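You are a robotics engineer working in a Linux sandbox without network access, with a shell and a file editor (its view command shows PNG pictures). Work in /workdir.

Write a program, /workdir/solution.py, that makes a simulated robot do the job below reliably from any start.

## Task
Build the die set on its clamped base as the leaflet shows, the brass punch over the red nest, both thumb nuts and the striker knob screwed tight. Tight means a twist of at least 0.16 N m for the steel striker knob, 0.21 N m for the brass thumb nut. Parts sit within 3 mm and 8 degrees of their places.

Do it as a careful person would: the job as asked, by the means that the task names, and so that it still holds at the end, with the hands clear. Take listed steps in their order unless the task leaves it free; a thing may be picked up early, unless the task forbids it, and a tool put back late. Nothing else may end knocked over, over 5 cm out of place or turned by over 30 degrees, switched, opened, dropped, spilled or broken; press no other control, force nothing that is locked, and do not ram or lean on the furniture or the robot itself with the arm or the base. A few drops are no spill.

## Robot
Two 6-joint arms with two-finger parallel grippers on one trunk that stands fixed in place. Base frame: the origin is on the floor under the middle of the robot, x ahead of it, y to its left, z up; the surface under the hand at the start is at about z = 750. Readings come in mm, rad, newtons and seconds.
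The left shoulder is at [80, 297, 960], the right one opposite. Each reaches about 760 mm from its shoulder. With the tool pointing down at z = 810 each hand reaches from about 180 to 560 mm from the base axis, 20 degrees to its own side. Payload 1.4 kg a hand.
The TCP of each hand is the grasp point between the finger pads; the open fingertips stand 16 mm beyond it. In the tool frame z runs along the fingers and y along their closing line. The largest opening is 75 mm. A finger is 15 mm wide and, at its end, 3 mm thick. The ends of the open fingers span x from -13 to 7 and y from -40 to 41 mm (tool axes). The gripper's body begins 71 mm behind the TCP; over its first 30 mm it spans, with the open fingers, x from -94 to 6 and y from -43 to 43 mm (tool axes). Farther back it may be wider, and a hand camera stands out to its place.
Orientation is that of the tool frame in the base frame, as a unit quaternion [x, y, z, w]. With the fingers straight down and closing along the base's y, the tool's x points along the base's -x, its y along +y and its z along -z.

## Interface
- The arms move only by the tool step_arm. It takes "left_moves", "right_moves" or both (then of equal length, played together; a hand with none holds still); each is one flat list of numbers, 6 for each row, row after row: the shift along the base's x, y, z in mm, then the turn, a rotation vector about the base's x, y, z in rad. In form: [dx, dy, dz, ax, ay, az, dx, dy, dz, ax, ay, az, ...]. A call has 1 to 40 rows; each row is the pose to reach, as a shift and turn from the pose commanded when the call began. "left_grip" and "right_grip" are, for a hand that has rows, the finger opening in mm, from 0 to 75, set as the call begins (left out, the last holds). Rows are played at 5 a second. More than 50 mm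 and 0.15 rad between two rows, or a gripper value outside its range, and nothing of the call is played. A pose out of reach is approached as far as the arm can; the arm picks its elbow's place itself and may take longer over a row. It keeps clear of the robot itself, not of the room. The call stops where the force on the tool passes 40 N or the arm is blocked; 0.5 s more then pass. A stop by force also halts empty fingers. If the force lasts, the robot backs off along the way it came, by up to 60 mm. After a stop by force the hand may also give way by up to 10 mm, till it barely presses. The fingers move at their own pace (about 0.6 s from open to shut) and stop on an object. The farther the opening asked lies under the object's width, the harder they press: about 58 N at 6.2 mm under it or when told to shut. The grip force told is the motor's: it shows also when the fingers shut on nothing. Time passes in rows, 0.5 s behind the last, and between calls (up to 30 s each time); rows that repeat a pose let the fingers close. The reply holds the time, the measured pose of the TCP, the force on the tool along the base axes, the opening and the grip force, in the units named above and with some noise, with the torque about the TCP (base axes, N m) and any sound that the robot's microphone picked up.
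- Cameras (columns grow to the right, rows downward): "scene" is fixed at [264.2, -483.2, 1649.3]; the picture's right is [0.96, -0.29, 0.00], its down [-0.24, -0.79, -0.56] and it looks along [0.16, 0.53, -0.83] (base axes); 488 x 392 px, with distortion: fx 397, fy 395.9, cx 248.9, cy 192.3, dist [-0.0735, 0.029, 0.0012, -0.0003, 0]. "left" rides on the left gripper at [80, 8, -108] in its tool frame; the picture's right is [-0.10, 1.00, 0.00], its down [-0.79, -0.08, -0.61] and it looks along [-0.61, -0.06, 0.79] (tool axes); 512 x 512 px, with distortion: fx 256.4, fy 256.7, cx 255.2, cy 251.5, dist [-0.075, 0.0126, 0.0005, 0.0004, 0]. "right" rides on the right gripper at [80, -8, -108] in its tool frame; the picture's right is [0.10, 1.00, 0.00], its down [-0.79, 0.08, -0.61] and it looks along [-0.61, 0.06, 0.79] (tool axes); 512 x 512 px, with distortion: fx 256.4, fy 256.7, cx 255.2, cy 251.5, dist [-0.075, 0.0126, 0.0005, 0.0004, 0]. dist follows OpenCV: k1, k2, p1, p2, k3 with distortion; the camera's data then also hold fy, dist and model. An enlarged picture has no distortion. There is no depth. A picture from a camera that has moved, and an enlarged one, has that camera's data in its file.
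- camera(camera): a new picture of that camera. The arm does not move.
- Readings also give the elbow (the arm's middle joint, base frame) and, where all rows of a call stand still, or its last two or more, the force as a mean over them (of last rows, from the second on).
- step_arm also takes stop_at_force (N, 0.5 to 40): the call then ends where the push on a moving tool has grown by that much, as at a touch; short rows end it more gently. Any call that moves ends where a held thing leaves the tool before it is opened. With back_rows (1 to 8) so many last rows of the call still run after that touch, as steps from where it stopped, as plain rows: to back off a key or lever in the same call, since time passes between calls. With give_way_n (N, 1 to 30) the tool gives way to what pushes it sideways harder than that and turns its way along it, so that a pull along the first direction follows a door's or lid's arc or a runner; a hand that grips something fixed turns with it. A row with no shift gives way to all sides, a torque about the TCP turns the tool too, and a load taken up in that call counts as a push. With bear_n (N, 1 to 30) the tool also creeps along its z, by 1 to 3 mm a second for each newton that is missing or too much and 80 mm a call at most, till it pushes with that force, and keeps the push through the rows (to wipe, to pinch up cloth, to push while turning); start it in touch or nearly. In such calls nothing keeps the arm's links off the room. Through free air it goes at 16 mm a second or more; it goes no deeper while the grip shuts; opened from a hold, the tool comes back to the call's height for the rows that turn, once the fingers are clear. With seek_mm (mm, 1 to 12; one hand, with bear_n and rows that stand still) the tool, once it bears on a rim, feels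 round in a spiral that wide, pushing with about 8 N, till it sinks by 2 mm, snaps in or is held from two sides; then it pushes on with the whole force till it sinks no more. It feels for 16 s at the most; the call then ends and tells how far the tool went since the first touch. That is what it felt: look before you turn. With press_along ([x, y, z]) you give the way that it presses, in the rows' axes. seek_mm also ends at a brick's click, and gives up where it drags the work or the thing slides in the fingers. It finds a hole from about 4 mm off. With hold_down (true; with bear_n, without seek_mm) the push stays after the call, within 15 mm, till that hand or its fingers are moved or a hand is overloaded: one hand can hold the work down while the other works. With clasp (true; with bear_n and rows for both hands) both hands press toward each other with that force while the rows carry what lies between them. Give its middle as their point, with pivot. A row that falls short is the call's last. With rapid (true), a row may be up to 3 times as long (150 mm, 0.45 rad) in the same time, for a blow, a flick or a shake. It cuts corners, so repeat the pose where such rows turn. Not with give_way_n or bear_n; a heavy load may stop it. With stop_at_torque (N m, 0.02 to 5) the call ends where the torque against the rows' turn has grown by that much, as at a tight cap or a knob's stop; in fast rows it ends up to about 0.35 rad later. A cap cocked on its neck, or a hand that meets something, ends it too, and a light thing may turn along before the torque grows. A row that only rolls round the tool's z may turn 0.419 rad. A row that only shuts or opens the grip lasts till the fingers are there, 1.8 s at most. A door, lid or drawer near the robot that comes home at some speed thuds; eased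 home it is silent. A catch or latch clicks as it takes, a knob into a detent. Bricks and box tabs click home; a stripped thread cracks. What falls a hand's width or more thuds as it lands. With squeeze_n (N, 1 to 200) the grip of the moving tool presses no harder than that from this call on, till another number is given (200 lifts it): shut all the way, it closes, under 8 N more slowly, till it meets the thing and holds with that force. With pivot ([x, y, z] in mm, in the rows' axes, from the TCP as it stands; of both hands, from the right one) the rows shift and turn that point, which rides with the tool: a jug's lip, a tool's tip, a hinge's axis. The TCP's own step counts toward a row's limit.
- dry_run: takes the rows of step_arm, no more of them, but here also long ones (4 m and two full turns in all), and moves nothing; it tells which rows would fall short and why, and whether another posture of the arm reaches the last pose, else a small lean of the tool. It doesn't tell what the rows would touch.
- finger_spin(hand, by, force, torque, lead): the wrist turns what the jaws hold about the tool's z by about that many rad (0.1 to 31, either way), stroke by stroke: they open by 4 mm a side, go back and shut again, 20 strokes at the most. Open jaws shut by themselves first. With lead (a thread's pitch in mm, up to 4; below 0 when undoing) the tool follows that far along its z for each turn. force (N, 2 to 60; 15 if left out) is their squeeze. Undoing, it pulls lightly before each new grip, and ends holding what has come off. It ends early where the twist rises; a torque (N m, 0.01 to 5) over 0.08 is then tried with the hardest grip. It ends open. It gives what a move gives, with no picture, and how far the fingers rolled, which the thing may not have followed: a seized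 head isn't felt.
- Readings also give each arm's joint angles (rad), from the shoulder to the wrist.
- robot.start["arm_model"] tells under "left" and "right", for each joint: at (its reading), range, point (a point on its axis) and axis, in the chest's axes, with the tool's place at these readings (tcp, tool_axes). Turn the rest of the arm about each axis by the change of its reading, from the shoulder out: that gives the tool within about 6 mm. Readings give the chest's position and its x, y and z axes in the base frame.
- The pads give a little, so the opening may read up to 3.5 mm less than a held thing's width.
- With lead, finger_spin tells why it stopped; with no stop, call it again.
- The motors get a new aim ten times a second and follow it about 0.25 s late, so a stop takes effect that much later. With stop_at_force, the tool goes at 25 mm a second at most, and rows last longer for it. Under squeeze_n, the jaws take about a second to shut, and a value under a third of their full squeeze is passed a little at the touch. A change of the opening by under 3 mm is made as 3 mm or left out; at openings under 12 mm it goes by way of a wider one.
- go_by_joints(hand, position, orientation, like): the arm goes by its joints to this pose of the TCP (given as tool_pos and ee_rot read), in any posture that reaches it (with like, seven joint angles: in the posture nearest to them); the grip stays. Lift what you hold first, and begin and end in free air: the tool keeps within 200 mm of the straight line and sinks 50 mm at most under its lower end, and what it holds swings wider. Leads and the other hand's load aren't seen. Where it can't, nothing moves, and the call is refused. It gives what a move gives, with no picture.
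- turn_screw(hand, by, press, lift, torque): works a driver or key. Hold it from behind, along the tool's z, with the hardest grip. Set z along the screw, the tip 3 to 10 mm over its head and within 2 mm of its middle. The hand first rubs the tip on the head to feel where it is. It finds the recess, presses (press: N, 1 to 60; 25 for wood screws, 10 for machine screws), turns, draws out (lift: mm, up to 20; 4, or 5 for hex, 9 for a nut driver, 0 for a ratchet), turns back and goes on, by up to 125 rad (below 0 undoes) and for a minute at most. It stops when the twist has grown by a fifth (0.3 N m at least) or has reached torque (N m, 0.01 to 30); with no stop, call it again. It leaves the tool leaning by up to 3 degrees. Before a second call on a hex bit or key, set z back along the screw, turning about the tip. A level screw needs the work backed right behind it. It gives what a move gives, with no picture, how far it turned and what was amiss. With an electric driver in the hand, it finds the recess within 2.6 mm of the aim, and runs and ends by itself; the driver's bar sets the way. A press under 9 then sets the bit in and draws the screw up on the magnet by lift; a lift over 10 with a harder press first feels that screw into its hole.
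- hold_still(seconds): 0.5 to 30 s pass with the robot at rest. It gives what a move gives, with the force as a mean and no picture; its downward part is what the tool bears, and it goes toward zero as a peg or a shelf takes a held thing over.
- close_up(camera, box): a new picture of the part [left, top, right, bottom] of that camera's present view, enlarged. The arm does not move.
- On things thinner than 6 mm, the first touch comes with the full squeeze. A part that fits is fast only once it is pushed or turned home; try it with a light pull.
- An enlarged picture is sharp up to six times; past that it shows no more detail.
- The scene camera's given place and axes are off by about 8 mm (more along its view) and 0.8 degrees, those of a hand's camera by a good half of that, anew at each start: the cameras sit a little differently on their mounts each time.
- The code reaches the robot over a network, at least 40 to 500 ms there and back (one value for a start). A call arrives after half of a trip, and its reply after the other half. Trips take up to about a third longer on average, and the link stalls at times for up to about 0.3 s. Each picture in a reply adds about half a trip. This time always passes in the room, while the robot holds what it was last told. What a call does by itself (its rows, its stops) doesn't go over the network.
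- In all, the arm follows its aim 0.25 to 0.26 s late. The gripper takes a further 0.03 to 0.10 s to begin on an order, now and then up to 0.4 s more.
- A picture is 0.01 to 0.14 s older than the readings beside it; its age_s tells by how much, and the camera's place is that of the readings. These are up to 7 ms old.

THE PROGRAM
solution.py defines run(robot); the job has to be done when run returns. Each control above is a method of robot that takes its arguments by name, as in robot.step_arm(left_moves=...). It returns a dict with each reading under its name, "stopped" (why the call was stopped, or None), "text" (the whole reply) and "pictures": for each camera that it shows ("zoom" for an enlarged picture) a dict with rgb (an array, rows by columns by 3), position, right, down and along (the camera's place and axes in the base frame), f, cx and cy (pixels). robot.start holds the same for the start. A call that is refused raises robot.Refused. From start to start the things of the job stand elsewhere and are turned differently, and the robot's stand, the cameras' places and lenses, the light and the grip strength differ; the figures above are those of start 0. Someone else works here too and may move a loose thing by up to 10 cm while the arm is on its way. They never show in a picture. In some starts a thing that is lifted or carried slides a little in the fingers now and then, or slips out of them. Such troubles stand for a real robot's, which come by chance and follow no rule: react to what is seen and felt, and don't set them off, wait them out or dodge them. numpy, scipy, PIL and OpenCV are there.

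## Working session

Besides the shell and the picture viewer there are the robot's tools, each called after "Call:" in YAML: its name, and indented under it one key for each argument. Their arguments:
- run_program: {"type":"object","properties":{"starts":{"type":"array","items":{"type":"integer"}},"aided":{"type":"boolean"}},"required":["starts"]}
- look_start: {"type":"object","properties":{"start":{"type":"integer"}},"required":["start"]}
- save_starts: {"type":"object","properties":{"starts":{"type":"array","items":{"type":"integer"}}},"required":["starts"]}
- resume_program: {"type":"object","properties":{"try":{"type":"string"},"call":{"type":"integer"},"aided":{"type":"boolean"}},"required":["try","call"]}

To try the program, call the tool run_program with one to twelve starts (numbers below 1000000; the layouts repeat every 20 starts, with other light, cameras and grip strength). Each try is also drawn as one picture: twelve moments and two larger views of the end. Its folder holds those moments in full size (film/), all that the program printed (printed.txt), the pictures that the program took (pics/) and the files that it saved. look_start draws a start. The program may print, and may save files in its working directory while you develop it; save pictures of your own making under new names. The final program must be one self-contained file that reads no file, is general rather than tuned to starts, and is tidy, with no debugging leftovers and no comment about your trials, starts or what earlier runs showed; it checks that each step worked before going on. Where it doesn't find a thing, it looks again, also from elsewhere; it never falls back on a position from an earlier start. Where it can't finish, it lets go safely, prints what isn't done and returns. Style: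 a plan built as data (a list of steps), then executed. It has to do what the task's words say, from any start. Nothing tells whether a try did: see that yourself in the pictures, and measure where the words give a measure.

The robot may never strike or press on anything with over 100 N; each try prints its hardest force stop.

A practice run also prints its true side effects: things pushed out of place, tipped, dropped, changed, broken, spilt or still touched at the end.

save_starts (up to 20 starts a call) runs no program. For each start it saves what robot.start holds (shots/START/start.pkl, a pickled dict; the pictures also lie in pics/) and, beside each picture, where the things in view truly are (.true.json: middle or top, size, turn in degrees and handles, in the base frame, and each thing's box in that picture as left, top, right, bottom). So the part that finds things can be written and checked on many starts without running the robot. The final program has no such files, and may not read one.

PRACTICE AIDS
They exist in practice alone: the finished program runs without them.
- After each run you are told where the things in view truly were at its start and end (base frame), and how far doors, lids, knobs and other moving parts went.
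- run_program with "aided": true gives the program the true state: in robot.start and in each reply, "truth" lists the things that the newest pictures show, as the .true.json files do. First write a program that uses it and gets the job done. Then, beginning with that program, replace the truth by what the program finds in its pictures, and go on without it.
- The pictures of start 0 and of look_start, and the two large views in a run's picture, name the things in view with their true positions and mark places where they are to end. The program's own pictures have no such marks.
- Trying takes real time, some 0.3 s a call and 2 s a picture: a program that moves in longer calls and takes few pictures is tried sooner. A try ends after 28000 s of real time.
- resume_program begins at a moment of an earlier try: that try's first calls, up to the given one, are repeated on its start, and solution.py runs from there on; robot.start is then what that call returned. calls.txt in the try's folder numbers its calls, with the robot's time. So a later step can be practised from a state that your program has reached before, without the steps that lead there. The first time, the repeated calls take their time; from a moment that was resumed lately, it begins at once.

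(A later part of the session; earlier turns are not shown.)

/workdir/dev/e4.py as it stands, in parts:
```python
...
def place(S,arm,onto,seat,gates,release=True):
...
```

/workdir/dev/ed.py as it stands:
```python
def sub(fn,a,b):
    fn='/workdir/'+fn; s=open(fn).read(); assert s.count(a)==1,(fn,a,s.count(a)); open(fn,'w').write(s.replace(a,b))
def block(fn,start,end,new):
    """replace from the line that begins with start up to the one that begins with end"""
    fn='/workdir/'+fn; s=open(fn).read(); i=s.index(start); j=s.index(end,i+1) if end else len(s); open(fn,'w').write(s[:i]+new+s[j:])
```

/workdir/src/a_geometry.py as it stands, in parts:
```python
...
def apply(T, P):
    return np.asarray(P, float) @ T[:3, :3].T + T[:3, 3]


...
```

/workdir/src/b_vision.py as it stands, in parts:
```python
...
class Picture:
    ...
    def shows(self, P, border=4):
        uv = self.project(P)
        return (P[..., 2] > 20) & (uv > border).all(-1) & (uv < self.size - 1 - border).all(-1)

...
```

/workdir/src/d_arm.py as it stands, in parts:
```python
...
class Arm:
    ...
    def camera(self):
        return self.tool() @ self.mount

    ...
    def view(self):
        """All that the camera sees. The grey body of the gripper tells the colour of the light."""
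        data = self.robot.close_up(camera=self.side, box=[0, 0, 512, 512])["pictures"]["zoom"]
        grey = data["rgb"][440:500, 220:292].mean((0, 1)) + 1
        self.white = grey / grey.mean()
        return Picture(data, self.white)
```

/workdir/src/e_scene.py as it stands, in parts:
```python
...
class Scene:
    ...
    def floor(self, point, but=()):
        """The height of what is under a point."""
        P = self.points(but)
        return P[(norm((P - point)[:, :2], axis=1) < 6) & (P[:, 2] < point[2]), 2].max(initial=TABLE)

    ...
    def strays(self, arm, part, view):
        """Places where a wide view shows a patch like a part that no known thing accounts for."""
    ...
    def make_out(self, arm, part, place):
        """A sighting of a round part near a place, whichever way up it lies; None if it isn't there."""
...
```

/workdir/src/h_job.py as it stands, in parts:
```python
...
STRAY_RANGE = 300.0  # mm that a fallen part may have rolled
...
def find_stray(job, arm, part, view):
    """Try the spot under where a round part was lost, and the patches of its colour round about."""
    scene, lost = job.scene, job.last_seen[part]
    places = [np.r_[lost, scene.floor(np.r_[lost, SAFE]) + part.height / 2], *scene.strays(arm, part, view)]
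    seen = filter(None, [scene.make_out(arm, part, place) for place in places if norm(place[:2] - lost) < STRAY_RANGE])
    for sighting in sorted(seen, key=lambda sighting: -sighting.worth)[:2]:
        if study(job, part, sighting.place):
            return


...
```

```bash
cd /workdir && cat src/d_arm.py src/g_skills.py; cat dev/e10.py dev/dbg.py
```

```text
# ---------------------------------------------------------------- the arms

JOINTS = [0, 1, 3, 4, 5, 6]
BAND = np.array([0.9, 4.6, 2.2, 10.0, 9.5, 8.3]) * 1e-3  # how far friction keeps a joint off its aim, rad
GIVE = np.array([0.0, 1.8, 2.5, 22.0, 35.0, 0.0]) * 1e-6  # how far a load turns a joint, rad for each N mm
STRAIGHTEST_ELBOW = 0.5  # rad; stretched farther, the arm swings
SHUT = 4.0  # mm; fingers this close hold nothing
READING_NOISE, JOINT_NOISE = np.array([0.1, 0.1, 0.1, 6e-4, 6e-4, 6e-4]), 1e-3


class Chain:
    """An arm's kinematics, for many postures at once."""

    def __init__(self, model, chest):
        self.at, self.limits, points, axes = (np.array(model[k], float)[JOINTS] for k in ("at", "range", "point", "axis"))
        self.points, self.axes = apply(chest, points), axes @ chest[:3, :3].T / norm(axes, axis=1)[:, None]
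        self.tool = chest @ frame(model["tcp"], turn(turn_of(np.array(model["tool_axes"]).T)))
        self.ends = self.limits + (0.01, -0.01)
        self.limits[2, 0] = STRAIGHTEST_ELBOW

    def forward(self, q):
        """Tool poses, and their Jacobians about the tool point."""
        q = np.atleast_2d(q)
        T, places, axes = np.tile(np.eye(4), (len(q), 1, 1)), [], []
        for point, axis, angle in zip(self.points, self.axes, (q - self.at).T):
            places.append(T[:, :3, :3] @ point + T[:, :3, 3])
            axes.append(T[:, :3, :3] @ axis)
            step = np.tile(np.eye(4), (len(q), 1, 1))
            step[:, :3, :3] = turn(np.outer(angle, axis))
            step[:, :3, 3] = point - step[:, :3, :3] @ point
            T = T @ step
        T = T @ self.tool
        places, axes = np.array(places), np.array(axes)
        return T, np.concatenate([np.cross(axes, T[:, :3, 3] - places), axes], axis=2).transpose(1, 2, 0)

    def pose(self, q):
        return self.forward(q)[0][0]

    def inverse(self, goals):
        """Elbow-up postures for tool poses; NaN where a pose is out of reach."""
        goals = np.reshape(goals, (-1, 4, 4))
        out = goals[:, :2, 3] - 170 * goals[:, :2, 2] - 44 * goals[:, :2, 0] - self.points[0, :2]
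        now = self.points[3, :2] - self.points[0, :2]
        q = np.tile([0.0, 0.6, 1.4, 0.8, np.pi / 2, 0.0], (len(goals), 1))
        q[:, 0] = self.at[0] + self.axes[0, 2] * (np.arctan2(out[:, 1], out[:, 0]) - np.arctan2(now[1], now[0]))
        weights, busy = np.array([1, 1, 1, 200, 200, 200.0]), np.arange(len(goals))
        for _ in range(30):
            T, J = self.forward(q[busy])
            G, J = goals[busy], J * weights[:, None]
            miss = np.c_[G[:, :3, 3] - T[:, :3, 3], turn_of(G[:, :3, :3] @ T[:, :3, :3].transpose(0, 2, 1))] * weights
            Jt = J.transpose(0, 2, 1)
            step = np.linalg.solve(Jt @ J + 20 * np.eye(6), Jt @ miss[:, :, None])[:, :, 0]
            q[busy] += step / np.maximum(1, np.abs(step).max(1, keepdims=True) / 0.4)
            q[:, 2] = np.maximum(q[:, 2], 0.2)
            busy = busy[norm(miss, axis=1) > 0.02]
            if len(busy) == 0:
                break
        q[busy] = np.nan
        return q

    def room(self, q):
        """How far each posture is from the nearest joint limit."""
        return np.nan_to_num(np.minimum(q - self.limits[:, 0], self.limits[:, 1] - q).min(-1), nan=-1.0)


class Trouble(Exception):
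    """A step didn't go as it should."""


def eased(n):
    return (1 - np.cos(np.linspace(0, np.pi, n + 1)[1:])) / 2


class Arm:
    """One arm. `q` is what the motors read; the joints truly stand at `q + offsets`."""

    def __init__(self, robot, side):
        self.robot, self.side = robot, side
        self.outward = np.array([0, 1.0 if side == "left" else -1.0, 0])
        self.rest = frame((300, 0, 1000) + 350 * self.outward, tool_axes(0, 20))
        chest = frame(robot.start["chest position"], turn(turn_of(np.array(robot.start["chest axes"]).T)))
        self.chain = Chain(robot.start["arm_model"][side], chest)
        self.mount, self.white, self.knows_mount = nominal_mount(side), 1.0, False
        self.offsets, self.band, self.way = np.zeros(6), BAND, np.zeros(6)
        self.read(robot.start)
        self.command, self.unsure = self.chain.pose(self.q), 0.3  # the pose that the robot was last told
        self.held = self.grip = None  # the part in the hand, and its pose in the tool frame
        self.opening = self.width  # as last ordered

    def read(self, reply):
        self.stopped = reply.get("stopped") or next((reply[key] for key in reply if "out of reach" in key), None)
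        self.width = reply[self.side + "_width"]
        self.force, self.moment = np.array(reply[self.side + "_ft_force"]), np.array(reply[self.side + "_moment"])
        q = np.array(reply[self.side + "_joint angles"], float)[JOINTS]
        R = Rotation.from_quat(reply[self.side + "_ee_rot"]).as_matrix()
        (T,), (J,) = self.chain.forward(q)
        miss = np.r_[reply[self.side + "_tool_pos"] - T[:3, 3], turn_of(R @ T[:3, :3].T)] / READING_NOISE
        J = J / READING_NOISE[:, None]
        self.q = q + np.linalg.solve(J.T @ J + np.eye(6) / JOINT_NOISE ** 2, J.T @ miss)

    def tool(self):
        return self.chain.pose(self.q + self.offsets)

    def camera(self):
        return self.tool() @ self.mount

    def postures(self, poses):
        return self.chain.inverse(poses) - self.offsets

    def room(self, poses):
        """How far tool poses are from the joints' limits; none if hand or wrist come near the other hand's resting place."""
        poses, other = np.reshape(poses, (-1, 4, 4)), self.rest[:2, 3] * (1, -1)
        apart = np.min([norm(poses[:, :2, 3] - back * poses[:, :2, 2] - other, axis=1) for back in (0, 200)], axis=0)
        return np.where(apart > 200, self.chain.room(self.postures(poses)), -1.0)

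    def weight(self):
        return 0.0 if self.held is None else 9.81 * self.held.mass

    def play(self, poses, opening=None, **options):
        """Send commanded poses as rows; False if the robot stopped the call."""
        counts = [int(1 + max(d / 49, angle / 8.5)) for d, angle in map(gap, [self.command, *poses], poses)]
        poses = [between(A, B, (i + 1) / n) for A, B, n in zip([self.command, *poses], poses, counts) for i in range(n)]
        for first in range(0, len(poses), 40):
            part, start = np.array(poses[first:first + 40]), self.command
            rows = np.c_[part[:, :3, 3] - start[:3, 3], turn_of(part[:, :3, :3] @ start[:3, :3].T)]
            call = {self.side + "_moves": rows.ravel().tolist(), **options}
            if opening is not None:
                call[self.side + "_grip"] = self.opening = float(np.clip(opening, 0, 75))
            self.read(self.robot.step_arm(**call))
            self.command = part[-1]
            if self.stopped:
                self.command, self.way, self.unsure = self.chain.pose(self.q), np.zeros(6), 0.8
                return False
        return True

    def follow(self, path, free=True, **options):
        """Run through postures, each aim led by the joints' friction and the load. `free` expects no touch."""
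        if self.chain.room(path).min() < min(0, self.chain.room(self.q)) - 0.05:
            raise Trouble("a pose is out of reach")
        aims, mark = [], self.q
        for q, J in zip(path, self.chain.forward(path)[1]):
            moves = np.abs(q - mark) > 0.15 * BAND
            self.way, mark = np.where(moves, np.sign(q - mark), self.way), np.where(moves, q, mark)
            aims.append(np.clip(q + self.way * self.band + self.weight() * GIVE * J[2], *self.chain.ends.T))
        done = self.play(self.chain.forward(aims + aims[-1:])[0], **options)
        if self.held is not None and self.width < SHUT:
            raise Trouble(f"the {self.held.name} slipped out of the fingers")
        if free and (not done or gap(*self.chain.forward([self.q, path[-1]])[0])[0] > 45):
            raise Trouble(f"the {self.side} arm didn't get where it was sent", self.stopped or "")
        if free and np.abs(path[-1] - path[max(0, len(path) - 3)]).max() < 0.06:
            self.learn(path[-1])
        return done

    def learn(self, wanted):
        """Put part of a miss in free air down to the wrist's friction, and part to the command."""
        self.band = self.band + 0.08 * np.clip((wanted - self.q) * self.way, -0.005, 0.005) * (BAND > 0.005)
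        T, goal = self.chain.forward([self.q, wanted])[0]
        step = between(np.eye(4), inv(goal) @ T, self.unsure)
        self.command, self.unsure = self.command @ step, max(0.12, 0.6 * self.unsure)

    def calm_rows(self, q):
        """In how many rows the arm gets to a posture without being left swinging."""
        return 2 + int(18 * np.sqrt(np.nan_to_num(np.abs(q - self.q)[:3]).max()))

    def travel(self, q, pace=1.0, **options):
        """Go to a posture by the joints."""
        poses = self.chain.forward(np.linspace(self.q, q, 21))[0]
        longest = max(max(d / 42, angle / 7) for d, angle in map(gap, poses, poses[1:]))
        rows = max(self.calm_rows(q), int(np.ceil(20 * longest * np.pi / 2 / pace)))
        return self.follow(self.q + np.outer(eased(rows), q - self.q), **options)

    def slide(self, goal, speed=60.0, **options):
        """Take the tool straight to a pose, at a mean speed in mm/s."""
        start = self.tool()
        distance, angle = gap(start, goal)
        rows = max(self.calm_rows(self.postures(goal)[0]), int(np.ceil(max(5 * distance / speed, angle / 4.5))))
        return self.follow(self.postures([between(start, goal, s) for s in eased(rows)]), **options)

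    def set_fingers(self, opening, **options):
        return self.play([self.command], opening, **options)

    def picture(self, points, margin=12.0):
        """An enlarged picture that holds these points of the camera's frame."""
        points = points[points[:, 2] > 25]
        flat_on = points[:, :2] / points[:, 2:]
        uv = np.clip(256 + 256 * flat_on * (1 - 0.06 * np.minimum((flat_on ** 2).sum(1, keepdims=True), 2)), 0, 511)
        half = int(np.clip(np.ptp(uv, axis=0).max() / 2 + margin, 42, 255))
        u, v = np.clip((uv.min(0) + uv.max(0)) / 2, half, 511 - half).astype(int).tolist()
        reply = self.robot.close_up(camera=self.side, box=[u - half, v - half, u + half, v + half])
        return Picture(reply["pictures"]["zoom"], self.white)

    def view(self):
        """All that the camera sees. The grey body of the gripper tells the colour of the light."""
        data = self.robot.close_up(camera=self.side, box=[0, 0, 512, 512])["pictures"]["zoom"]
        grey = data["rgb"][440:500, 220:292].mean((0, 1)) + 1
        self.white = grey / grey.mean()
        return Picture(data, self.white)
# ---------------------------------------------------------------- moving about and looking

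SAFE = TABLE + STUD_TIP + 14  # the hand travels above this height
HOVER = TABLE + 80  # and above this one it is clear of all loose things


def grip_pose(part, heading, tilt, bank=0.0):
    """The tool's pose in a part's frame: the fingers' lowest corner comes down to the part's `hold`."""
    R, t = tool_axes(heading, tilt, bank), np.radians(tilt)
    rise = (FINGER_TIP - PAD[2]) * np.cos(t) + (FINGER_BACK - PAD[0]) * np.sin(t)
    return frame(UP * (part.hold + rise) - R @ PAD, R)


def waist_grip(part, heading, tilt):
    R = tool_axes(heading, tilt)
    return frame(UP * part.waist[0] - R @ PAD, R)


def lowest(arm, poses):
    points = hand_corners(75)
    if arm.held is not None:
        points = np.vstack([points, apply(arm.grip, arm.held.corners)])
    return min(apply(T, points)[:, 2].min() for T in poses)


def raised(arm, pose, height):
    """The pose lifted till the hand is above a height, and drawn toward the shoulder if reach calls for it."""
    pose = shifted(pose, UP * max(0.0, height - lowest(arm, [pose])))
    back = unit((arm.chain.points[0] - pose[:3, 3]) * (1, 1, 0))
    options = np.array([shifted(pose, back * d) for d in range(0, 160, 8)])
    return options[np.argmax(arm.room(options) > 0.06)]


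def go_over(arm, goal, opening=None):
    """Rise, travel over everything, and come down to a pose."""
    for extra in (0, 15, 30, 60):
        start, end = raised(arm, arm.tool(), SAFE + extra), raised(arm, goal, SAFE + extra)
        if lowest(arm, arm.chain.forward(np.linspace(*arm.chain.inverse([start, end]), 12))[0]) > SAFE - 4:
            break
    else:
        raise Trouble(f"the {arm.side} arm has no safe way")
    if gap(start, arm.tool())[0] > 3:
        arm.slide(start, 120)
    arm.travel(arm.postures(end)[0], 0.7 if arm.held else 1.0, opening=opening)
    if gap(end, goal)[0] > 1:
        arm.slide(goal, 90)


def park(arm):
    if gap(arm.tool(), arm.rest)[0] > 45:
        go_over(arm, arm.rest)


def face(arm, target, aside=0.0, distance=330.0):
    """Go where the camera has a point in the part of its view that the fingers leave free; False if out of reach."""
    x, y, _ = target - arm.chain.points[0]
    axes = [tool_axes(np.degrees(np.arctan2(y, x)) + aside, tilt) for tilt in range(15 if aside else 5, 50, 5)]
    poses = [frame(target - R @ apply(arm.mount, unit([0, -0.42, 1]) * distance), R) for R in axes]
    poses = [shifted(T, UP * max(0.0, SAFE - lowest(arm, [T]))) for T in poses]
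    within = arm.room(poses) > 0.12
    if within.any():
        go_over(arm, poses[within.argmax()], opening=75)
        if not arm.knows_mount:
            find_fingers(arm)
    return within.any()


def find_fingers(arm):
    """Measure how the camera sits on the hand."""
    shapes = finger_outline(arm.width)
    picture = arm.picture(apply(inv(arm.mount), shapes[0].points), margin=25)
    found = fit([picture], inv(arm.mount), shapes, modes(inv(arm.mount), 4.0, 0.15))
    if found.share > 0.6:
        arm.mount, arm.knows_mount = inv(found.pose), True


def warmth(arm, picture, points):
    """How much more red than blue a picture shows at some points."""
    return np.median(picture.sample(picture.project(apply(inv(arm.camera()), points)), picture.chroma).sum(1))


def ease(arm, scene, poses, lift, opening, but):
    """How well each tool pose suits: within reach and clear of things, also on the way up."""
    poses = np.array(poses)
    room = np.minimum(arm.room(poses), arm.room([shifted(T, UP * lift) for T in poses]))
    score, within = np.full(len(poses), -np.inf), room > 0.07
    points = scene.points(but)
    clear = np.min([clearance(frame(UP * up) @ poses[within], opening, points) for up in (0, 25, 50)], axis=0)
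    score[within] = np.minimum(clear, 7) + 3 * np.minimum(clear - 1, 0) + 14 * np.minimum(room[within], 0.3)
    return score


def ease_at_seat(arm, scene, part, poses, gate):
    """The same for tool poses that hold a part in its seat; it may fall the last few millimetres."""
    return ease(arm, scene, frame(UP * 3) @ poses, gate + 13, part.width + 6, [part])


def see_held(scene, arm, pictures):
    """Measure how the part lies in the fingers: it can slide between the pads, and turn.
    Its distance from the camera shows poorly, so that is kept unless the part has clearly moved."""
    part, tool, best = arm.held, inv(arm.mount), None
    for shift, angle in ((2.0, 1.0), (6.0, 8.0), (6.0, 35.0)):
        doubt = modes(tool @ frame(PAD), (shift, 0.3, shift), (0.3, angle, 0.3))
        found = fit(pictures, tool @ arm.grip, part.shapes, doubt, scene.screens(arm, part))
        if best is None or found.share > best.share + 0.07:
            best = found
        if best.share > 0.62:
            break
    if best.share < GOOD_SHARE:
        return False
    before, now = (apply(X, UP * 0.7 * part.height) for X in (tool @ arm.grip, best.pose))
    kept = part.is_round and norm(np.cross(unit(now), before)) < 1.5
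    arm.grip = arm.mount @ shifted(best.pose, kept * unit(now) * (norm(before) - norm(now)))
    return True
import dbg,core
from core import *
NAMES=dict.fromkeys(('brass punch','black punch','knob','first spring'),1)|dict.fromkeys(('second nut','first bush'),.5)
def run(robot):
    rng=np.random.default_rng(int(abs(sum(robot.start['left_tool_pos'])+sum(robot.start['left_ft_force'])*7)*10))
    for n,p in NAMES.items():
        if rng.random()<p: dbg.DROP[n]=[rng.uniform(.4,1)]
    dbg.run(robot)
"""development hooks: log every fit and move, keep the pictures, keep the state after each step"""
import core,pickle,os,cv2,numpy as np,sys,traceback
from core import *
LOGF=None; TRIED=[]; STRAY=[]; FITS=[]; NOW=[0]; TRUTH={}; REP=[]; JOB=[None]; BASECALL=[0]; PICS=[True]; SEEN={}
def log(*a):
    global LOGF
    if LOGF is None: LOGF=open('log.txt','w')
    print('%4d %6.1f'%(BASECALL[0]+len(REP),NOW[0]),*[np.round(x,1).tolist() if isinstance(x,np.ndarray) else round(x,2) if isinstance(x,float) else x for x in a],file=LOGF,flush=True)
def true(name):
    key={'knob':'knob','silver plate':'silver','green plate':'green back'}.get(name,name.replace('first ','').replace('second ',''))
    return [(t['centre'],t['yaw'],t['tilt']) for t in TRUTH.get('now',[]) if key in t['name']]
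class Spy:
    def __init__(s,r): s._r=r; s.start=r.start; s.Refused=r.Refused; s._note(r.start)
    def _note(s,rep):
        NOW[0]=rep.get('t',NOW[0])
        if rep.get('truth'):
            TRUTH['now']=rep['truth']; held=[a.held.name.split()[-1] for a in JOB[0].arms if a.held] if JOB[0] else []
            for t in rep['truth']:
                L=SEEN.setdefault(t['name'],[]); c=np.array(t['centre'])
                if any(h in t['name'] for h in held) or any(k in t['name'] for k in ('weight','collar')): continue
                if not any(norm(c-x)<3.5 for x in L):
                    if len(L)>=(2 if any(k in t['name'] for k in ('nut','bush','spring')) else 1): log('   TRUTH',t['name'],t['centre'],t['yaw'],t['tilt'])
                    L.append(c)
    def __getattr__(s,n):
        f=getattr(s._r,n)
        def g(**k):
            rep=f(**k)
            REP.append((n,k,{a:b for a,b in rep.items() if a!='pictures'})); s._note(rep)
            extra=[l for l in rep['text'].split('\n') if l and not l.startswith(('t:','left','right','chest','stop'))]
            if n!='close_up' and (rep.get('stopped') or extra): log('   !!',n,(rep.get('stopped') or '')[:70],extra)
            return rep
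        return g
_fit=core.fit
def fit_spy(pictures,X,shapes,doubt,screens=()):
    f=_fit(pictures,X,shapes,doubt,screens)
    if sys._getframe(1).f_code.co_name=='refit': TRIED.append(f); return f
    L=sys._getframe(1).f_locals; th=L.get('thing') or L.get('part'); name=th.name if th else 'fingers'
    d=inv(X)@f.pose; k=len(FITS); arm=L.get('arm'); by=sys._getframe(1).f_code.co_name
    log('   fit#%d'%k,arm.side[0],'held' if by=='see_held' else '',name,'share',float(f.share),'n',int(f.count),'moved',d[:3,3],np.degrees(turn_of(d[:3,:3])),'r',[p.key[0] for p in pictures])
    FITS.append(dict(name=name,X0=X,X=f.pose,doubt0=doubt,doubt=f.doubt,share=f.share,count=f.count,call=len(REP),side=arm.side,q=arm.q.copy(),offsets=arm.offsets.copy(),mount=arm.mount.copy(),width=arm.width,held=arm.held.name if arm.held else None,grip=arm.grip,pics=[p.key for p in pictures],by=by,
        poses={t.name:(t.pose,t.on and t.on.name) for t in JOB[0].scene.standing()},camera=arm.camera(),white=arm.white))
    return f
core.fit=fit_spy
_P=core.Picture.__init__; NP=[0]; LASTPIC=[None]
def pinit(s,data,white=1.0):
    _P(s,data,white); k=NP[0]; NP[0]+=1; s.key=LASTPIC[0]=(k,s.f,*s.centre)
    if PICS[0]: os.makedirs('raw',exist_ok=True); cv2.imwrite('raw/%03d.jpg'%k,data['rgb'][:,:,::-1],[cv2.IMWRITE_JPEG_QUALITY,97,cv2.IMWRITE_JPEG_SAMPLING_FACTOR,0x111111])
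core.Picture.__init__=pinit
def wrap_fn(owner,name,after):
    f=getattr(owner,name)
    def g(*a,**k):
        r=f(*a,**k); after(r,*a,**k); return r
    setattr(owner,name,g)
def attitude(R):
    x=-R[:3,0]+R[:3,2]; return 'head',int(np.degrees(np.arctan2(x[1],x[0]))),'tilt',int(np.degrees(np.arccos(-R[2,2]))),'bank',int(np.degrees(np.arcsin(R[2,1])))
wrap_fn(core.Way,'down',lambda r,w,up: log('  down',float(up),r,'miss',w.miss(),'F',w.arm.force))
wrap_fn(core.Way,'aim',lambda r,w,gate,n: log('  aim',gate,n,'aside',w.aside[:2],'trim',w.trim,'miss',w.miss()))
wrap_fn(core.Way,'catch',lambda r,w: log('  catch',r,'miss',w.miss(),'readings z',[R[2][w.arm.side+'_tool_pos'][2] for R in REP[-5:] if R[0]=='step_arm'],true(w.arm.held.name)))
wrap_fn(core.Way,'look',lambda r,w,up: log('  look miss',w.miss(),'lean',float(lean_of(inv(w.onto.pose)@w.arm.tool()@w.arm.grip)),'w',w.arm.width))
for _n in ('plan_grip','plan_any_grip'): wrap_fn(core,_n,lambda r,job,part,*a: r and log(' grip',part.name,r[0].side,*attitude(part.pose@r[1]),'in part',int(np.degrees(np.arctan2(r[1][2,0]*-1,-r[1][2,2]))%360)))
wrap_fn(core,'pick',lambda r,job,arm,part,G,op: log(' picked',arm.width,'off',(arm.grip@G)[:3,3],np.degrees(turn_of((arm.grip@G)[:3,:3]))))
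wrap_fn(core,'approach',lambda w,*a: log(' approach',*attitude(w.arm.tool())))
wrap_fn(core,'measure',lambda r,job,arm,part,seat: log(' measured',part.name,r,true(part.name)))
wrap_fn(core,'swing_round',lambda r,arm,axis,pose,a,b,rate,*x,**k: 'stop_at_torque' in k and log('  stroke',arm.side[0],int(a),int(b),rate,r,*attitude(arm.tool()),'M',float(arm.moment[2]),'F',arm.force,'w',arm.width,'h',float(sys._getframe(2).f_locals['height']) if 'height' in sys._getframe(2).f_locals else '',true(sys._getframe(2).f_locals['part'].name) if 'part' in sys._getframe(2).f_locals else ''))
def state(arm):
    return dict(side=arm.side,q=arm.q.copy(),mount=arm.mount.copy(),width=arm.width,held=None,grip=None,camera=arm.camera(),white=arm.white,poses={t.name:(t.pose,t.on and t.on.name) for t in JOB[0].scene.standing()})
def made_out(r,S,arm,part,place):
    C=arm.camera(); L=sorted(TRIED[-5:],key=core.worth)[::-1]; TRIED.clear(); k=len(FITS); f=L[0]
    rival=[g for g in L if g.pose[:3,2]@f.pose[:3,2]<.9][:1]
    log('   out#%d'%k,arm.side[0],part.name,r is not None,'at',place.round(),'->',apply(C@f.pose,part.middle).round(),*['axis %s %.2f/%d'%((C@g.pose)[:3,2].round(2).tolist(),g.share,core.worth(g)) for g in [f]+rival],'r',LASTPIC[0][0])
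    FITS.append(dict(state(arm),name=part.name,X0=f.pose,X=f.pose,share=f.share,count=f.count,pics=[LASTPIC[0]],by='make_out',place=place,truth=true(part.name)))
wrap_fn(core.Scene,'make_out',made_out)
_strays=core.Scene.strays
def strays(S,arm,part,view):
    out=list(_strays(S,arm,part,view)); log('   strays#%d'%len(FITS),part.name,[p.round().tolist() for p in out],'r',view.key[0],true(part.name))
    FITS.append(dict(state(arm),name=part.name,pics=[view.key],by='strays',truth=true(part.name))); return out
core.Scene.strays=strays
wrap_fn(core,'plan_meeting',lambda r,job,giver,*a: log(' meeting: giver',giver.side,(r[0]@inv(giver.grip))[:3,2],'taker',(r[0]@r[1])[:3,2],*attitude(r[1])))
wrap_fn(core,'hand_over',lambda arm,*a: log(' handed',arm.width,*attitude(inv(arm.grip))))
wrap_fn(core,'set_down',lambda r,job,arm: log(' set down',arm.tool()[:3,3]))
DROP={}
_slide=core.Arm.slide
def slide(arm,goal,speed=60.0,**k):
    """practice: let a part fall on its way up"""
    if arm.held is not None and speed==120 and DROP.get(arm.held.name):
        s=DROP[arm.held.name].pop(0); _slide(arm,between(arm.tool(),goal,s),speed); log('DROP',arm.held.name,arm.tool()[:3,3])
        arm.set_fingers(arm.width+8); arm.set_fingers(0); arm.width=min(arm.width,1); arm.follow(np.array([arm.q]*2))
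    return _slide(arm,goal,speed,**k)
core.Arm.slide=slide
core.print=lambda *a: log('PRINT',*a)
KEEP=('offsets','band','way','command','unsure','mount','grip','q','width','force','moment','white','knows_mount','stopped')
def keep(job,i):
    S=job.scene
    st=dict(arms={a.side:dict({k:getattr(a,k) for k in KEEP},held=a.held.name if a.held else None,chain=a.chain.__dict__) for a in S.arms},
            poses={t.name:(t.pose,t.on and t.on.name,t.seat) for t in S.things.values()},spread=S.spread,calls=BASECALL[0]+len(REP),red=job.red_side)
    os.makedirs('st',exist_ok=True); pickle.dump(st,open('st/%02d.pkl'%i,'wb'))
def restore(job,fn):
    st=pickle.load(open(fn,'rb')); S=job.scene; T=S.things
    for a in S.arms:
        d=dict(st['arms'][a.side]); h=d.pop('held'); a.chain.__dict__.update(d.pop('chain')); a.__dict__.update(d); a.held=T.get(h)
    for n,(p,on,seat) in st['poses'].items(): T[n].pose=p; T[n].on=T.get(on); T[n].seat=seat
    S.last_view={a:(a.q,a.held.mass if a.held else 0) for a in S.arms}
    S.spread=st['spread']; BASECALL[0]=st['calls']; job.red_side=st['red']
def run(robot,resume=None,last=99,call=None,plan=None):
    """resume: (run folder, index of the step to begin with)"""
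    if resume: robot.start={**pickle.load(open('/workdir/shots/%d/start.pkl'%(int(resume[0].split('start')[1])%20),'rb')),**robot.start}
    robot=Spy(robot); _init,_carry,_plan=core.Job.__init__,core.carry_out,core.PLAN; plan=plan or _plan
    def init(job,r):
        _init(job,r); JOB[0]=job
        if resume: restore(job,'/workdir/runs/%s/st/%02d.pkl'%resume)
        if call:
            R=pickle.load(open('/workdir/runs/%s/rep.pkl'%resume[0],'rb')); first=int(open('/workdir/runs/%s/log.txt'%resume[0]).readline().split()[0])
            for n,k,rep in R[BASECALL[0]-first:call-first]:
                for a in job.arms:
                    if a.side+'_moves' in k:
                        row=np.array(k[a.side+'_moves'][-6:]); a.command=frame(a.command[:3,3]+row[:3],turn(row[3:])@a.command[:3,:3]); a.read(rep)
            BASECALL[0]=call
    def carry(job,step):
        i=([s.words for s in plan]+[step.words]).index(step.words); keep(job,i); log('STEP',i,step.words,'cpu',int(time.process_time())); return _carry(job,step)
    core.Job.__init__,core.carry_out,core.PLAN=init,carry,plan[resume[1] if resume else 0:last+1]
    try: core.run(robot)
    except Exception: log('CRASH',traceback.format_exc()); raise
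    finally:
        core.Job.__init__,core.carry_out,core.PLAN=_init,_carry,_plan
        pickle.dump(FITS,open('fits.pkl','wb')); pickle.dump(REP,open('rep.pkl','wb'))
```

```bash
cd /workdir && cat src/b_vision.py; sed -n 305,322p src/h_job.py
```

```text
# ---------------------------------------------------------------- fitting shapes to pictures

DIRECTIONS = 12
COLOURS = {"table": [(-0.22, 0.08), (-0.4, 0.14)], "green": [(-0.7, 0.2)], "grey": [(0.0, 0.0)], "wood": [(0.2, 0.3)],
           "gold": [(0.22, 0.8), (0.65, 0.85)], "red": [(0.4, -0.05), (1.0, -0.05)], "blue": [(-0.18, -0.3)]}
COLOURS["paint"] = COLOURS["red"] + COLOURS["blue"]


class Picture:
    """An enlarged picture: a pinhole camera without distortion."""

    def __init__(self, data, white=1.0):
        self.rgb, self.f, self.white = data["rgb"], float(data["f"]), white
        self.centre = np.array([data["cx"], data["cy"]], float)
        self.size = np.array(self.rgb.shape[1::-1])
        self.smooth = cv2.GaussianBlur(np.sqrt(self.rgb.astype(np.float32) + 4) * 22, (0, 0), 0.8)

    def project(self, P):
        return P[..., :2] / np.maximum(P[..., 2:], 1) * self.f + self.centre

    def shows(self, P, border=4):
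        uv = self.project(P)
        return (P[..., 2] > 20) & (uv > border).all(-1) & (uv < self.size - 1 - border).all(-1)

    def sample(self, uv, image=None):
        uv = np.asarray(uv, np.float32)
        grid = uv.reshape(len(uv), -1, 2)
        image = self.smooth if image is None else image
        out = cv2.remap(image, grid, None, cv2.INTER_LINEAR, borderMode=cv2.BORDER_REPLICATE)
        return out.reshape(uv.shape[:-1] + image.shape[2:])

    def chroma(self):
        """For each pixel, the logarithms of red over green and of green over blue."""
        levels = np.log(cv2.GaussianBlur(np.float32(self.rgb / self.white), (0, 0), 0.7) + 12)
        return levels[..., :2] - levels[..., 1:]

    def colours(self):
        """For each named colour, which pixels have it."""
        samples = [sample for name in COLOURS for sample in COLOURS[name]]
        nearest = np.array([((self.chroma - np.float32(sample)) ** 2).sum(2) for sample in samples]).argmin(0)
        return {name: np.float32([sample in COLOURS[name] for sample in samples])[nearest] for name in COLOURS}

    def edge_profiles(self, uv, normal, reach):
        """How strongly, and how clearly from 0 to 1, an edge runs across each normal, pixel by pixel."""
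        steps = np.arange(-reach - 1, reach + 2)[None, None, :, None]
        sides = np.array([-2.0, 0.0, 2.0])[None, :, None, None]
        tangent = normal[:, ::-1] * (1, -1)
        colour = self.sample(uv[:, None, None] + steps * normal[:, None, None] + sides * tangent[:, None, None])
        across = norm((colour[:, :, 2:] - colour[:, :, :-2]).mean(1), axis=-1) / 2
        lengthwise = norm(colour[:, 2, 1:-1] - colour[:, 0, 1:-1], axis=-1) / 4
        clear = np.maximum(across - 0.7 * lengthwise, 0)
        return across, clear ** 2 / (clear ** 2 + 3.0 ** 2)

    def edge_distances(self):
        """At half size and for each direction, the distance to the nearest edge that runs that way."""
        small = cv2.resize(self.smooth, tuple((self.size // 2).tolist()), interpolation=cv2.INTER_AREA)
        dx, dy = cv2.Sobel(small, cv2.CV_32F, 1, 0), cv2.Sobel(small, cv2.CV_32F, 0, 1)
        doubled = cv2.GaussianBlur(np.dstack([(dx * dx - dy * dy).sum(2), (2 * dx * dy).sum(2)]), (0, 0), 0.7)
        runs = np.arctan2(doubled[..., 1], doubled[..., 0]) / 2 + np.pi / 2
        edges = cv2.Canny(dx.astype(np.int16), dy.astype(np.int16), 16, 36, L2gradient=True) > 0
        masks = [edges & (np.abs(wrap(np.degrees(runs) - k * 180 / DIRECTIONS, 180)) < 17) for k in range(DIRECTIONS)]
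        return 2 * np.minimum([cv2.distanceTransform(np.uint8(~mask), cv2.DIST_L2, 3) for mask in masks], 250)

    def edge_votes(self, Q, along, width):
        """For trial sets of edge points (camera frame), how much nearer than by chance the picture's edges are."""
        near = 1 / (1 + (self.edge_distances / width) ** 2)
        size = 2 * int(2 * width + 10) + 1
        table = np.pad(near - np.array([cv2.blur(layer, (size, size)) for layer in near]), ((0, 0), (1, 1), (1, 1)))
        flat_on = Q[..., :2] / np.maximum(Q[..., 2:], 1)
        runs = along[..., :2] - flat_on * along[..., 2:]
        layer = np.rint(np.arctan2(runs[..., 1], runs[..., 0]) * DIRECTIONS / np.pi).astype(np.int32) % DIRECTIONS
        uv = np.clip((flat_on * self.f + self.centre + 0.5) / 2 + 1, 0, self.size // 2 + 1).astype(np.int32)
        return table[layer, uv[..., 1], uv[..., 0]].sum(-1)


Fit = namedtuple("Fit", "pose doubt share count")


class Traces:
    """The edges that a picture shows near those of a body at pose X (camera frame)."""

    def __init__(self, picture, X, P, along, reach):
        self.picture, self.P = picture, P
        Q = apply(X, P)
        self.uv = picture.project(Q)
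        tangent = picture.project(Q + 0.1 * along @ X[:3, :3].T) - self.uv
        self.normal = tangent[:, ::-1] * (1, -1) / np.maximum(norm(tangent, axis=1), 1e-9)[:, None]
        strength, clear = picture.edge_profiles(self.uv, self.normal, reach)
        a, b, c = strength[:, :-2], strength[:, 1:-1], strength[:, 2:]
        self.peaks = np.where((b >= a) & (b > c), clear[:, 1:-1], 0)
        self.peaks *= np.sqrt(b / np.maximum(cv2.dilate(b, np.ones((1, 9), np.uint8)), 1e-6))
        self.offsets = np.arange(1 - reach, reach) + 0.5 * (c - a) / np.maximum(2 * b - a - c, 1e-6)
        self.noise = np.hypot(0.5, 0.12 * picture.f / Q[:, 2])

    def rates(self, X):
        """Pixels along each normal for a twist of the body."""
        Q = apply(X, self.P)
        pull = np.c_[self.normal, -(self.normal * Q[:, :2]).sum(1) / Q[:, 2]] * (self.picture.f / Q[:, 2:])
        return np.c_[pull, np.cross(Q, pull)]

    def nearest(self, X, slack):
        """For each point the miss to the likeliest edge, and how likely that is."""
        miss = self.offsets - ((self.picture.project(apply(X, self.P)) - self.uv) * self.normal).sum(1)[:, None]
        likely = self.peaks * np.exp(-0.5 * np.minimum((miss / (slack * self.noise[:, None])) ** 2, 50))
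        best = likely.argmax(1)[:, None]
        return np.take_along_axis(miss, best, 1)[:, 0], np.take_along_axis(likely, best, 1)[:, 0]


def showing(X, shapes, screens):
    """The edge points of a body at pose X, and their directions, that nothing hides."""
    eye = inv(X)[:3, 3]
    P, along, shows = edges_of(shapes, eye)
    shows &= np.abs((along * (P - eye)).sum(1)) < 0.97 * norm(P - eye, axis=1)
    shows[shows] = ~hidden(apply(X, P[shows]), [(X, shapes, -0.25), *screens])
    return P[shows], along[shows]


def trace(pictures, X, P, along, reach):
    """Trace each edge point in the most enlarged picture that holds it."""
    out, left = [], np.ones(len(P), bool)
    for picture in sorted(pictures, key=lambda p: -p.f):
        use = left & picture.shows(apply(X, P))
        if use.sum() >= 4:
            out.append(Traces(picture, X, P[use], along[use], reach))
            left &= ~use
    return out


def polish(traces, X0, doubt, u, slacks):
    """Robust least squares for the pose moved(X0, doubt @ u), with u held near 0."""
    for slack in slacks:
        X = moved(X0, doubt @ u)
        H, g, score = np.eye(len(u)), -u, -0.5 * u @ u
        for t in traces:
            miss, likely = t.nearest(X, slack)
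            J = t.rates(X) @ doubt
            w = likely / (2 * t.noise) ** 2
            H, g, score = H + J.T @ (J * w[:, None]), g + J.T @ (w * miss), score + likely.sum()
        u = u + np.linalg.solve(H, g)
    return score, u, H


def search(picture, X, P, along, doubt, rng):
    """Likely poses within the doubt, unlike each other: random trials that gather round the best ones."""
    few = rng.permutation(len(P))[:110]
    Q, along, worth = apply(X, P[few]), along[few] @ X[:3, :3].T, len(P) / len(few)
    pixels = (picture.project(np.array([apply(M, Q) for M in screws(0.1 * doubt.T)])) - picture.project(Q)).reshape(6, -1) * 10
    values, ways = np.linalg.eigh(pixels @ pixels.T / len(Q))
    extents = np.sqrt(np.maximum(values, 1e-9))

    def cells(width):
        return np.prod(np.hypot(1, 2.2 * extents / width))

    width = next(w for w in 3 * 1.2 ** np.arange(30) if cells(w) < 1500)
    trials = 1.25 * rng.standard_normal((int(np.clip(6 * cells(width), 300, 9000)), 6))
    while True:
        M = screws(trials @ doubt.T).astype(np.float32)
        turns = M[:, :3, :3].transpose(0, 2, 1)
        votes = picture.edge_votes(np.float32(Q) @ turns + M[:, None, :3, 3], np.float32(along) @ turns, width)
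        ranked, best = trials[np.argsort(0.25 * (trials ** 2).sum(1) - worth * votes)[:400]], []
        while len(ranked) and len(best) < (24 if width > 3.1 else 4):
            best.append(ranked[0])
            ranked = ranked[norm((ranked - ranked[0]) @ ways * extents, axis=1) > 1.2 * width]
        if width <= 3.1:
            return best
        steps = rng.standard_normal((60 * len(best), 6)) * np.minimum(0.45 * width / extents, 0.6) @ ways.T
        trials, width = np.vstack([best, np.repeat(best, 60, 0) + steps]), max(3.0, 0.65 * width)


def fit(pictures, X, shapes, doubt, screens=()):
    """The pose in the camera's frame, near X, at which the shapes' edges lie on the pictures' edges.
    Also the doubt left, and the share and number of the edge points that were found."""
    values, vectors = np.linalg.eigh(doubt @ doubt.T)
    doubt = vectors * np.sqrt(np.maximum(values, 0))
    P, along = showing(X, shapes, screens)
    if len(P) < 8:
        return Fit(X, doubt, 0.0, 0)
    widest = max(pictures, key=lambda p: p.shows(apply(X, P)).sum() + p.f * 1e-4)
    starts = [np.zeros(6), *search(widest, X, P, along, doubt, np.random.default_rng(0))]
    tries = [polish(trace(pictures, moved(X, doubt @ u), P, along, 12), X, doubt, u, (4, 3, 2, 2, 1.5, 1.5)) for u in starts]
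    _, u, _ = max(tries, key=lambda r: r[0])
    traces = trace(pictures, moved(X, doubt @ u), *showing(moved(X, doubt @ u), shapes, screens), 8)
    _, u, H = polish(traces, X, doubt, u, (3, 2, 2, 1.5, 1.5, 1.5))
    X = moved(X, doubt @ u)
    found = np.concatenate([t.nearest(X, 1.5)[1] for t in traces] + [[0]])
    return Fit(X, doubt @ np.linalg.cholesky(np.linalg.inv(H)), found.mean(), found.sum())


def colour_matches(picture, camera, patches, middle, reach, floor, yaws=range(0, 360, 10), cell=4.0):
    """Upright poses near `middle` at which patches, each (colour, points, weight), show their colours: best first."""
    pad = int(max(norm(points[:, :2], axis=1).max() for _, points, _ in patches) / cell) + 2
    n = 2 * int(reach / cell) + 1
    steps = (np.arange(n + 2 * pad) - n // 2 - pad) * cell
    grid = np.stack(np.meshgrid(middle[0] + steps, middle[1] + steps, [floor], indexing="ij"), -1)[:, :, 0]

    @functools.lru_cache(maxsize=None)
    def plan(colour, z):
        P = apply(inv(camera), grid + UP * z)
        return cv2.blur(picture.sample(picture.project(P), picture.colours[colour]) * picture.shows(P), (2, 2))

    scores = np.zeros((len(yaws), n, n), np.float32)
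    for score, yaw in zip(scores, yaws):
        for colour, points, weight in patches:
            total = np.zeros_like(score)
            for x, y, z in np.rint(apply(flat(0, 0, 0, yaw), points) / (cell, cell, 8) + (pad, pad, 0)).astype(int):
                total += plan(colour, 8 * z)[x:x + n, y:y + n]
            score += total * (weight / len(points))
    scores /= sum(max(weight, 0) for _, _, weight in patches)
    for _ in range(3):
        k, i, j = np.unravel_index(scores.argmax(), scores.shape)
        yield scores[k, i, j], flat(*grid[i + pad, j + pad], yaws[k])
        scores[np.abs(wrap(np.array(yaws) - yaws[k])) < 35, max(0, i - 6):i + 7, max(0, j - 6):j + 7] = 0
    """The straight way down to a seat for the part in a hand."""

    def __init__(self, scene, arm, onto, seat):
        self.scene, self.arm, self.onto, self.seat = scene, arm, onto, seat
        self.aside, self.trim = np.zeros(3), np.zeros(3)  # where it aims, and what makes up for the arm's misses

    def goal(self, up, yaw=0.0):
        return self.onto.pose @ frame(UP * up + self.aside + self.trim) @ self.seat @ flat(0, 0, 0, yaw) @ inv(self.arm.grip)

    def miss(self):
        return (inv(self.onto.pose) @ self.arm.tool() @ self.arm.grip)[:3, 3] - self.seat[:3, 3]

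    def look(self, up):
        """Measure the part in the hand and what it goes onto, from one viewpoint."""
        scene, arm, part = self.scene, self.arm, self.arm.held
        for _ in range(3):
            if part.is_round:
                entry = apply(self.onto.pose @ self.seat, UP * max(0, up - 12))
```

```bash
cd /workdir && python3 - <<'E'
import sys; sys.path.insert(0,'dev')
from ed import *
sub('src/h_job.py','''    places = [np.r_[lost, scene.floor(np.r_[lost, SAFE]) + part.height / 2], *scene.strays(arm, part, view)]
    seen = filter(None, [scene.make_out(arm, part, place) for place in places if norm(place[:2] - lost) < STRAY_RANGE])
''','''    places = np.array([np.r_[lost, scene.floor(np.r_[lost, SAFE]) + part.height / 2], *scene.strays(arm, part, view)])
    places = places[view.shows(apply(inv(arm.camera()), places)) & (norm(places[:, :2] - lost, axis=1) < STRAY_RANGE)]
    seen = filter(None, [scene.make_out(arm, part, place) for place in places])
''')
E
cat dev/build.py; cat solution.py; cat dev/mockall.sh; ls dev/core.py; cat dev/core.py
```

```text
import glob
parts=[open(f).read().strip('\n') for f in sorted(glob.glob('/workdir/src/*.py'))]
open('/workdir/solution.py','w').write('\n\n\n'.join(parts)+'\n')
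import os, sys
os.environ['OMP_NUM_THREADS']=os.environ['OPENBLAS_NUM_THREADS']='1'
sys.path.insert(0,'/workdir/dev')
import e10
def run(robot): e10.run(robot)
cd /workdir/dev; export OMP_NUM_THREADS=1 OPENBLAS_NUM_THREADS=1; (python3 mock.py 0 1 2 3 4 5 6 7 8 9 > ../tmp/m1.txt 2>&1 & python3 mock.py 10 11 12 13 14 15 16 17 18 19 > ../tmp/m2.txt 2>&1; wait); cat ../tmp/m1.txt ../tmp/m2.txt | sed "s/The die set is built.../OK/" | cut -c1-220
dev/core.py
import glob as _g
for _f in sorted(_g.glob('/workdir/src/*.py')):
    exec(compile(open(_f).read(),_f,'exec'))
import pickle,sys,time,json
from plot import *
np.set_printoptions(suppress=True,linewidth=200,precision=2)
def cam_pose(p):
    R=np.c_[p['right'],p['down'],p['along']]
    return frame(p['position'],Rotation.from_matrix(R).as_matrix())
def draw(pic,items,screens=(),scale=1):
    im=cv2.resize(pic.rgb[:,:,::-1].copy(),None,fx=scale,fy=scale,interpolation=cv2.INTER_CUBIC)
    for X,shapes in items:
        for t in trace([pic],X,*showing(X,shapes,list(screens)),6):
            m,l=t.nearest(X,1.5)
            for uv,a in zip(t.uv,l):
                cv2.circle(im,tuple(int(x) for x in np.rint(((uv+.5)*scale-.5)*16)),int(14*max(1,scale*.7)),(255,255,0) if a>0.4 else (255,0,255),-1,cv2.LINE_AA,4)
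    return im
def ray_plane(pic,C,uv,z):
    d=C[:3,:3]@np.r_[(np.array(uv)-pic.centre)/pic.f,1]
    return C[:3,3]+d*(z-C[2,3])/d[2]
```

```bash
cd /workdir && bash dev/mockall.sh
```

```text
0 879 383 ['OK'] ('49 39 20 34 20 29 29 44 30 21 19 29 40', {})
1 917 388 ['OK'] ('49 40 19 34 20 29 29 35 24 29 19 29 44', {})
2 889 385 ['OK'] ('49 39 19 35 19 30 29 34 25 29 19 29 25', {})
3 883 384 ['OK'] ('49 39 20 34 19 29 29 44 39 29 19 29 49', {})
4 917 388 ['OK'] ('49 40 20 35 19 29 29 44 30 29 19 29 35', {})
5 898 385 ['OK'] ('49 40 20 34 20 29 29 44 34 29 19 29 44', {})
6 876 382 ['OK'] ('49 39 20 35 20 29 29 25 39 29 19 29 34', {})
7 874 383 ['OK'] ('49 39 20 34 19 30 29 35 25 29 20 30 44', {})
8 903 387 ['OK'] ('49 40 20 35 20 30 29 44 34 34 19 30 44', {})
9 879 382 ['OK'] ('49 40 20 34 20 30 29 25 29 29 20 30 25', {})
10 888 384 ['OK'] ('49 40 20 35 19 29 29 44 39 29 19 29 44', {})
11 912 387 ['OK'] ('49 40 20 35 19 29 29 35 49 29 19 30 44', {})
12 918 389 ['OK'] ('49 40 20 35 20 29 29 30 34 42 19 29 39', {})
13 890 386 ['OK'] ('49 40 20 34 20 30 29 40 30 29 19 30 40', {})
14 902 385 ['OK'] ('49 39 20 35 19 30 29 44 30 30 20 29 40', {})
15 881 384 ['OK'] ('49 39 29 45 24 39 19 34 39 19 24 45 35', {})
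16 920 389 ['OK'] ('49 40 20 35 19 30 29 39 39 29 19 30 44', {})
17 876 382 ['OK'] ('49 40 20 34 19 29 29 39 30 25 19 29 39', {})
18 881 386 ['OK'] ('49 39 20 35 19 30 29 49 35 29 20 30 39', {})
19 889 386 ['OK'] ('49 40 20 34 20 30 29 29 24 29 19 29 54', {})
```

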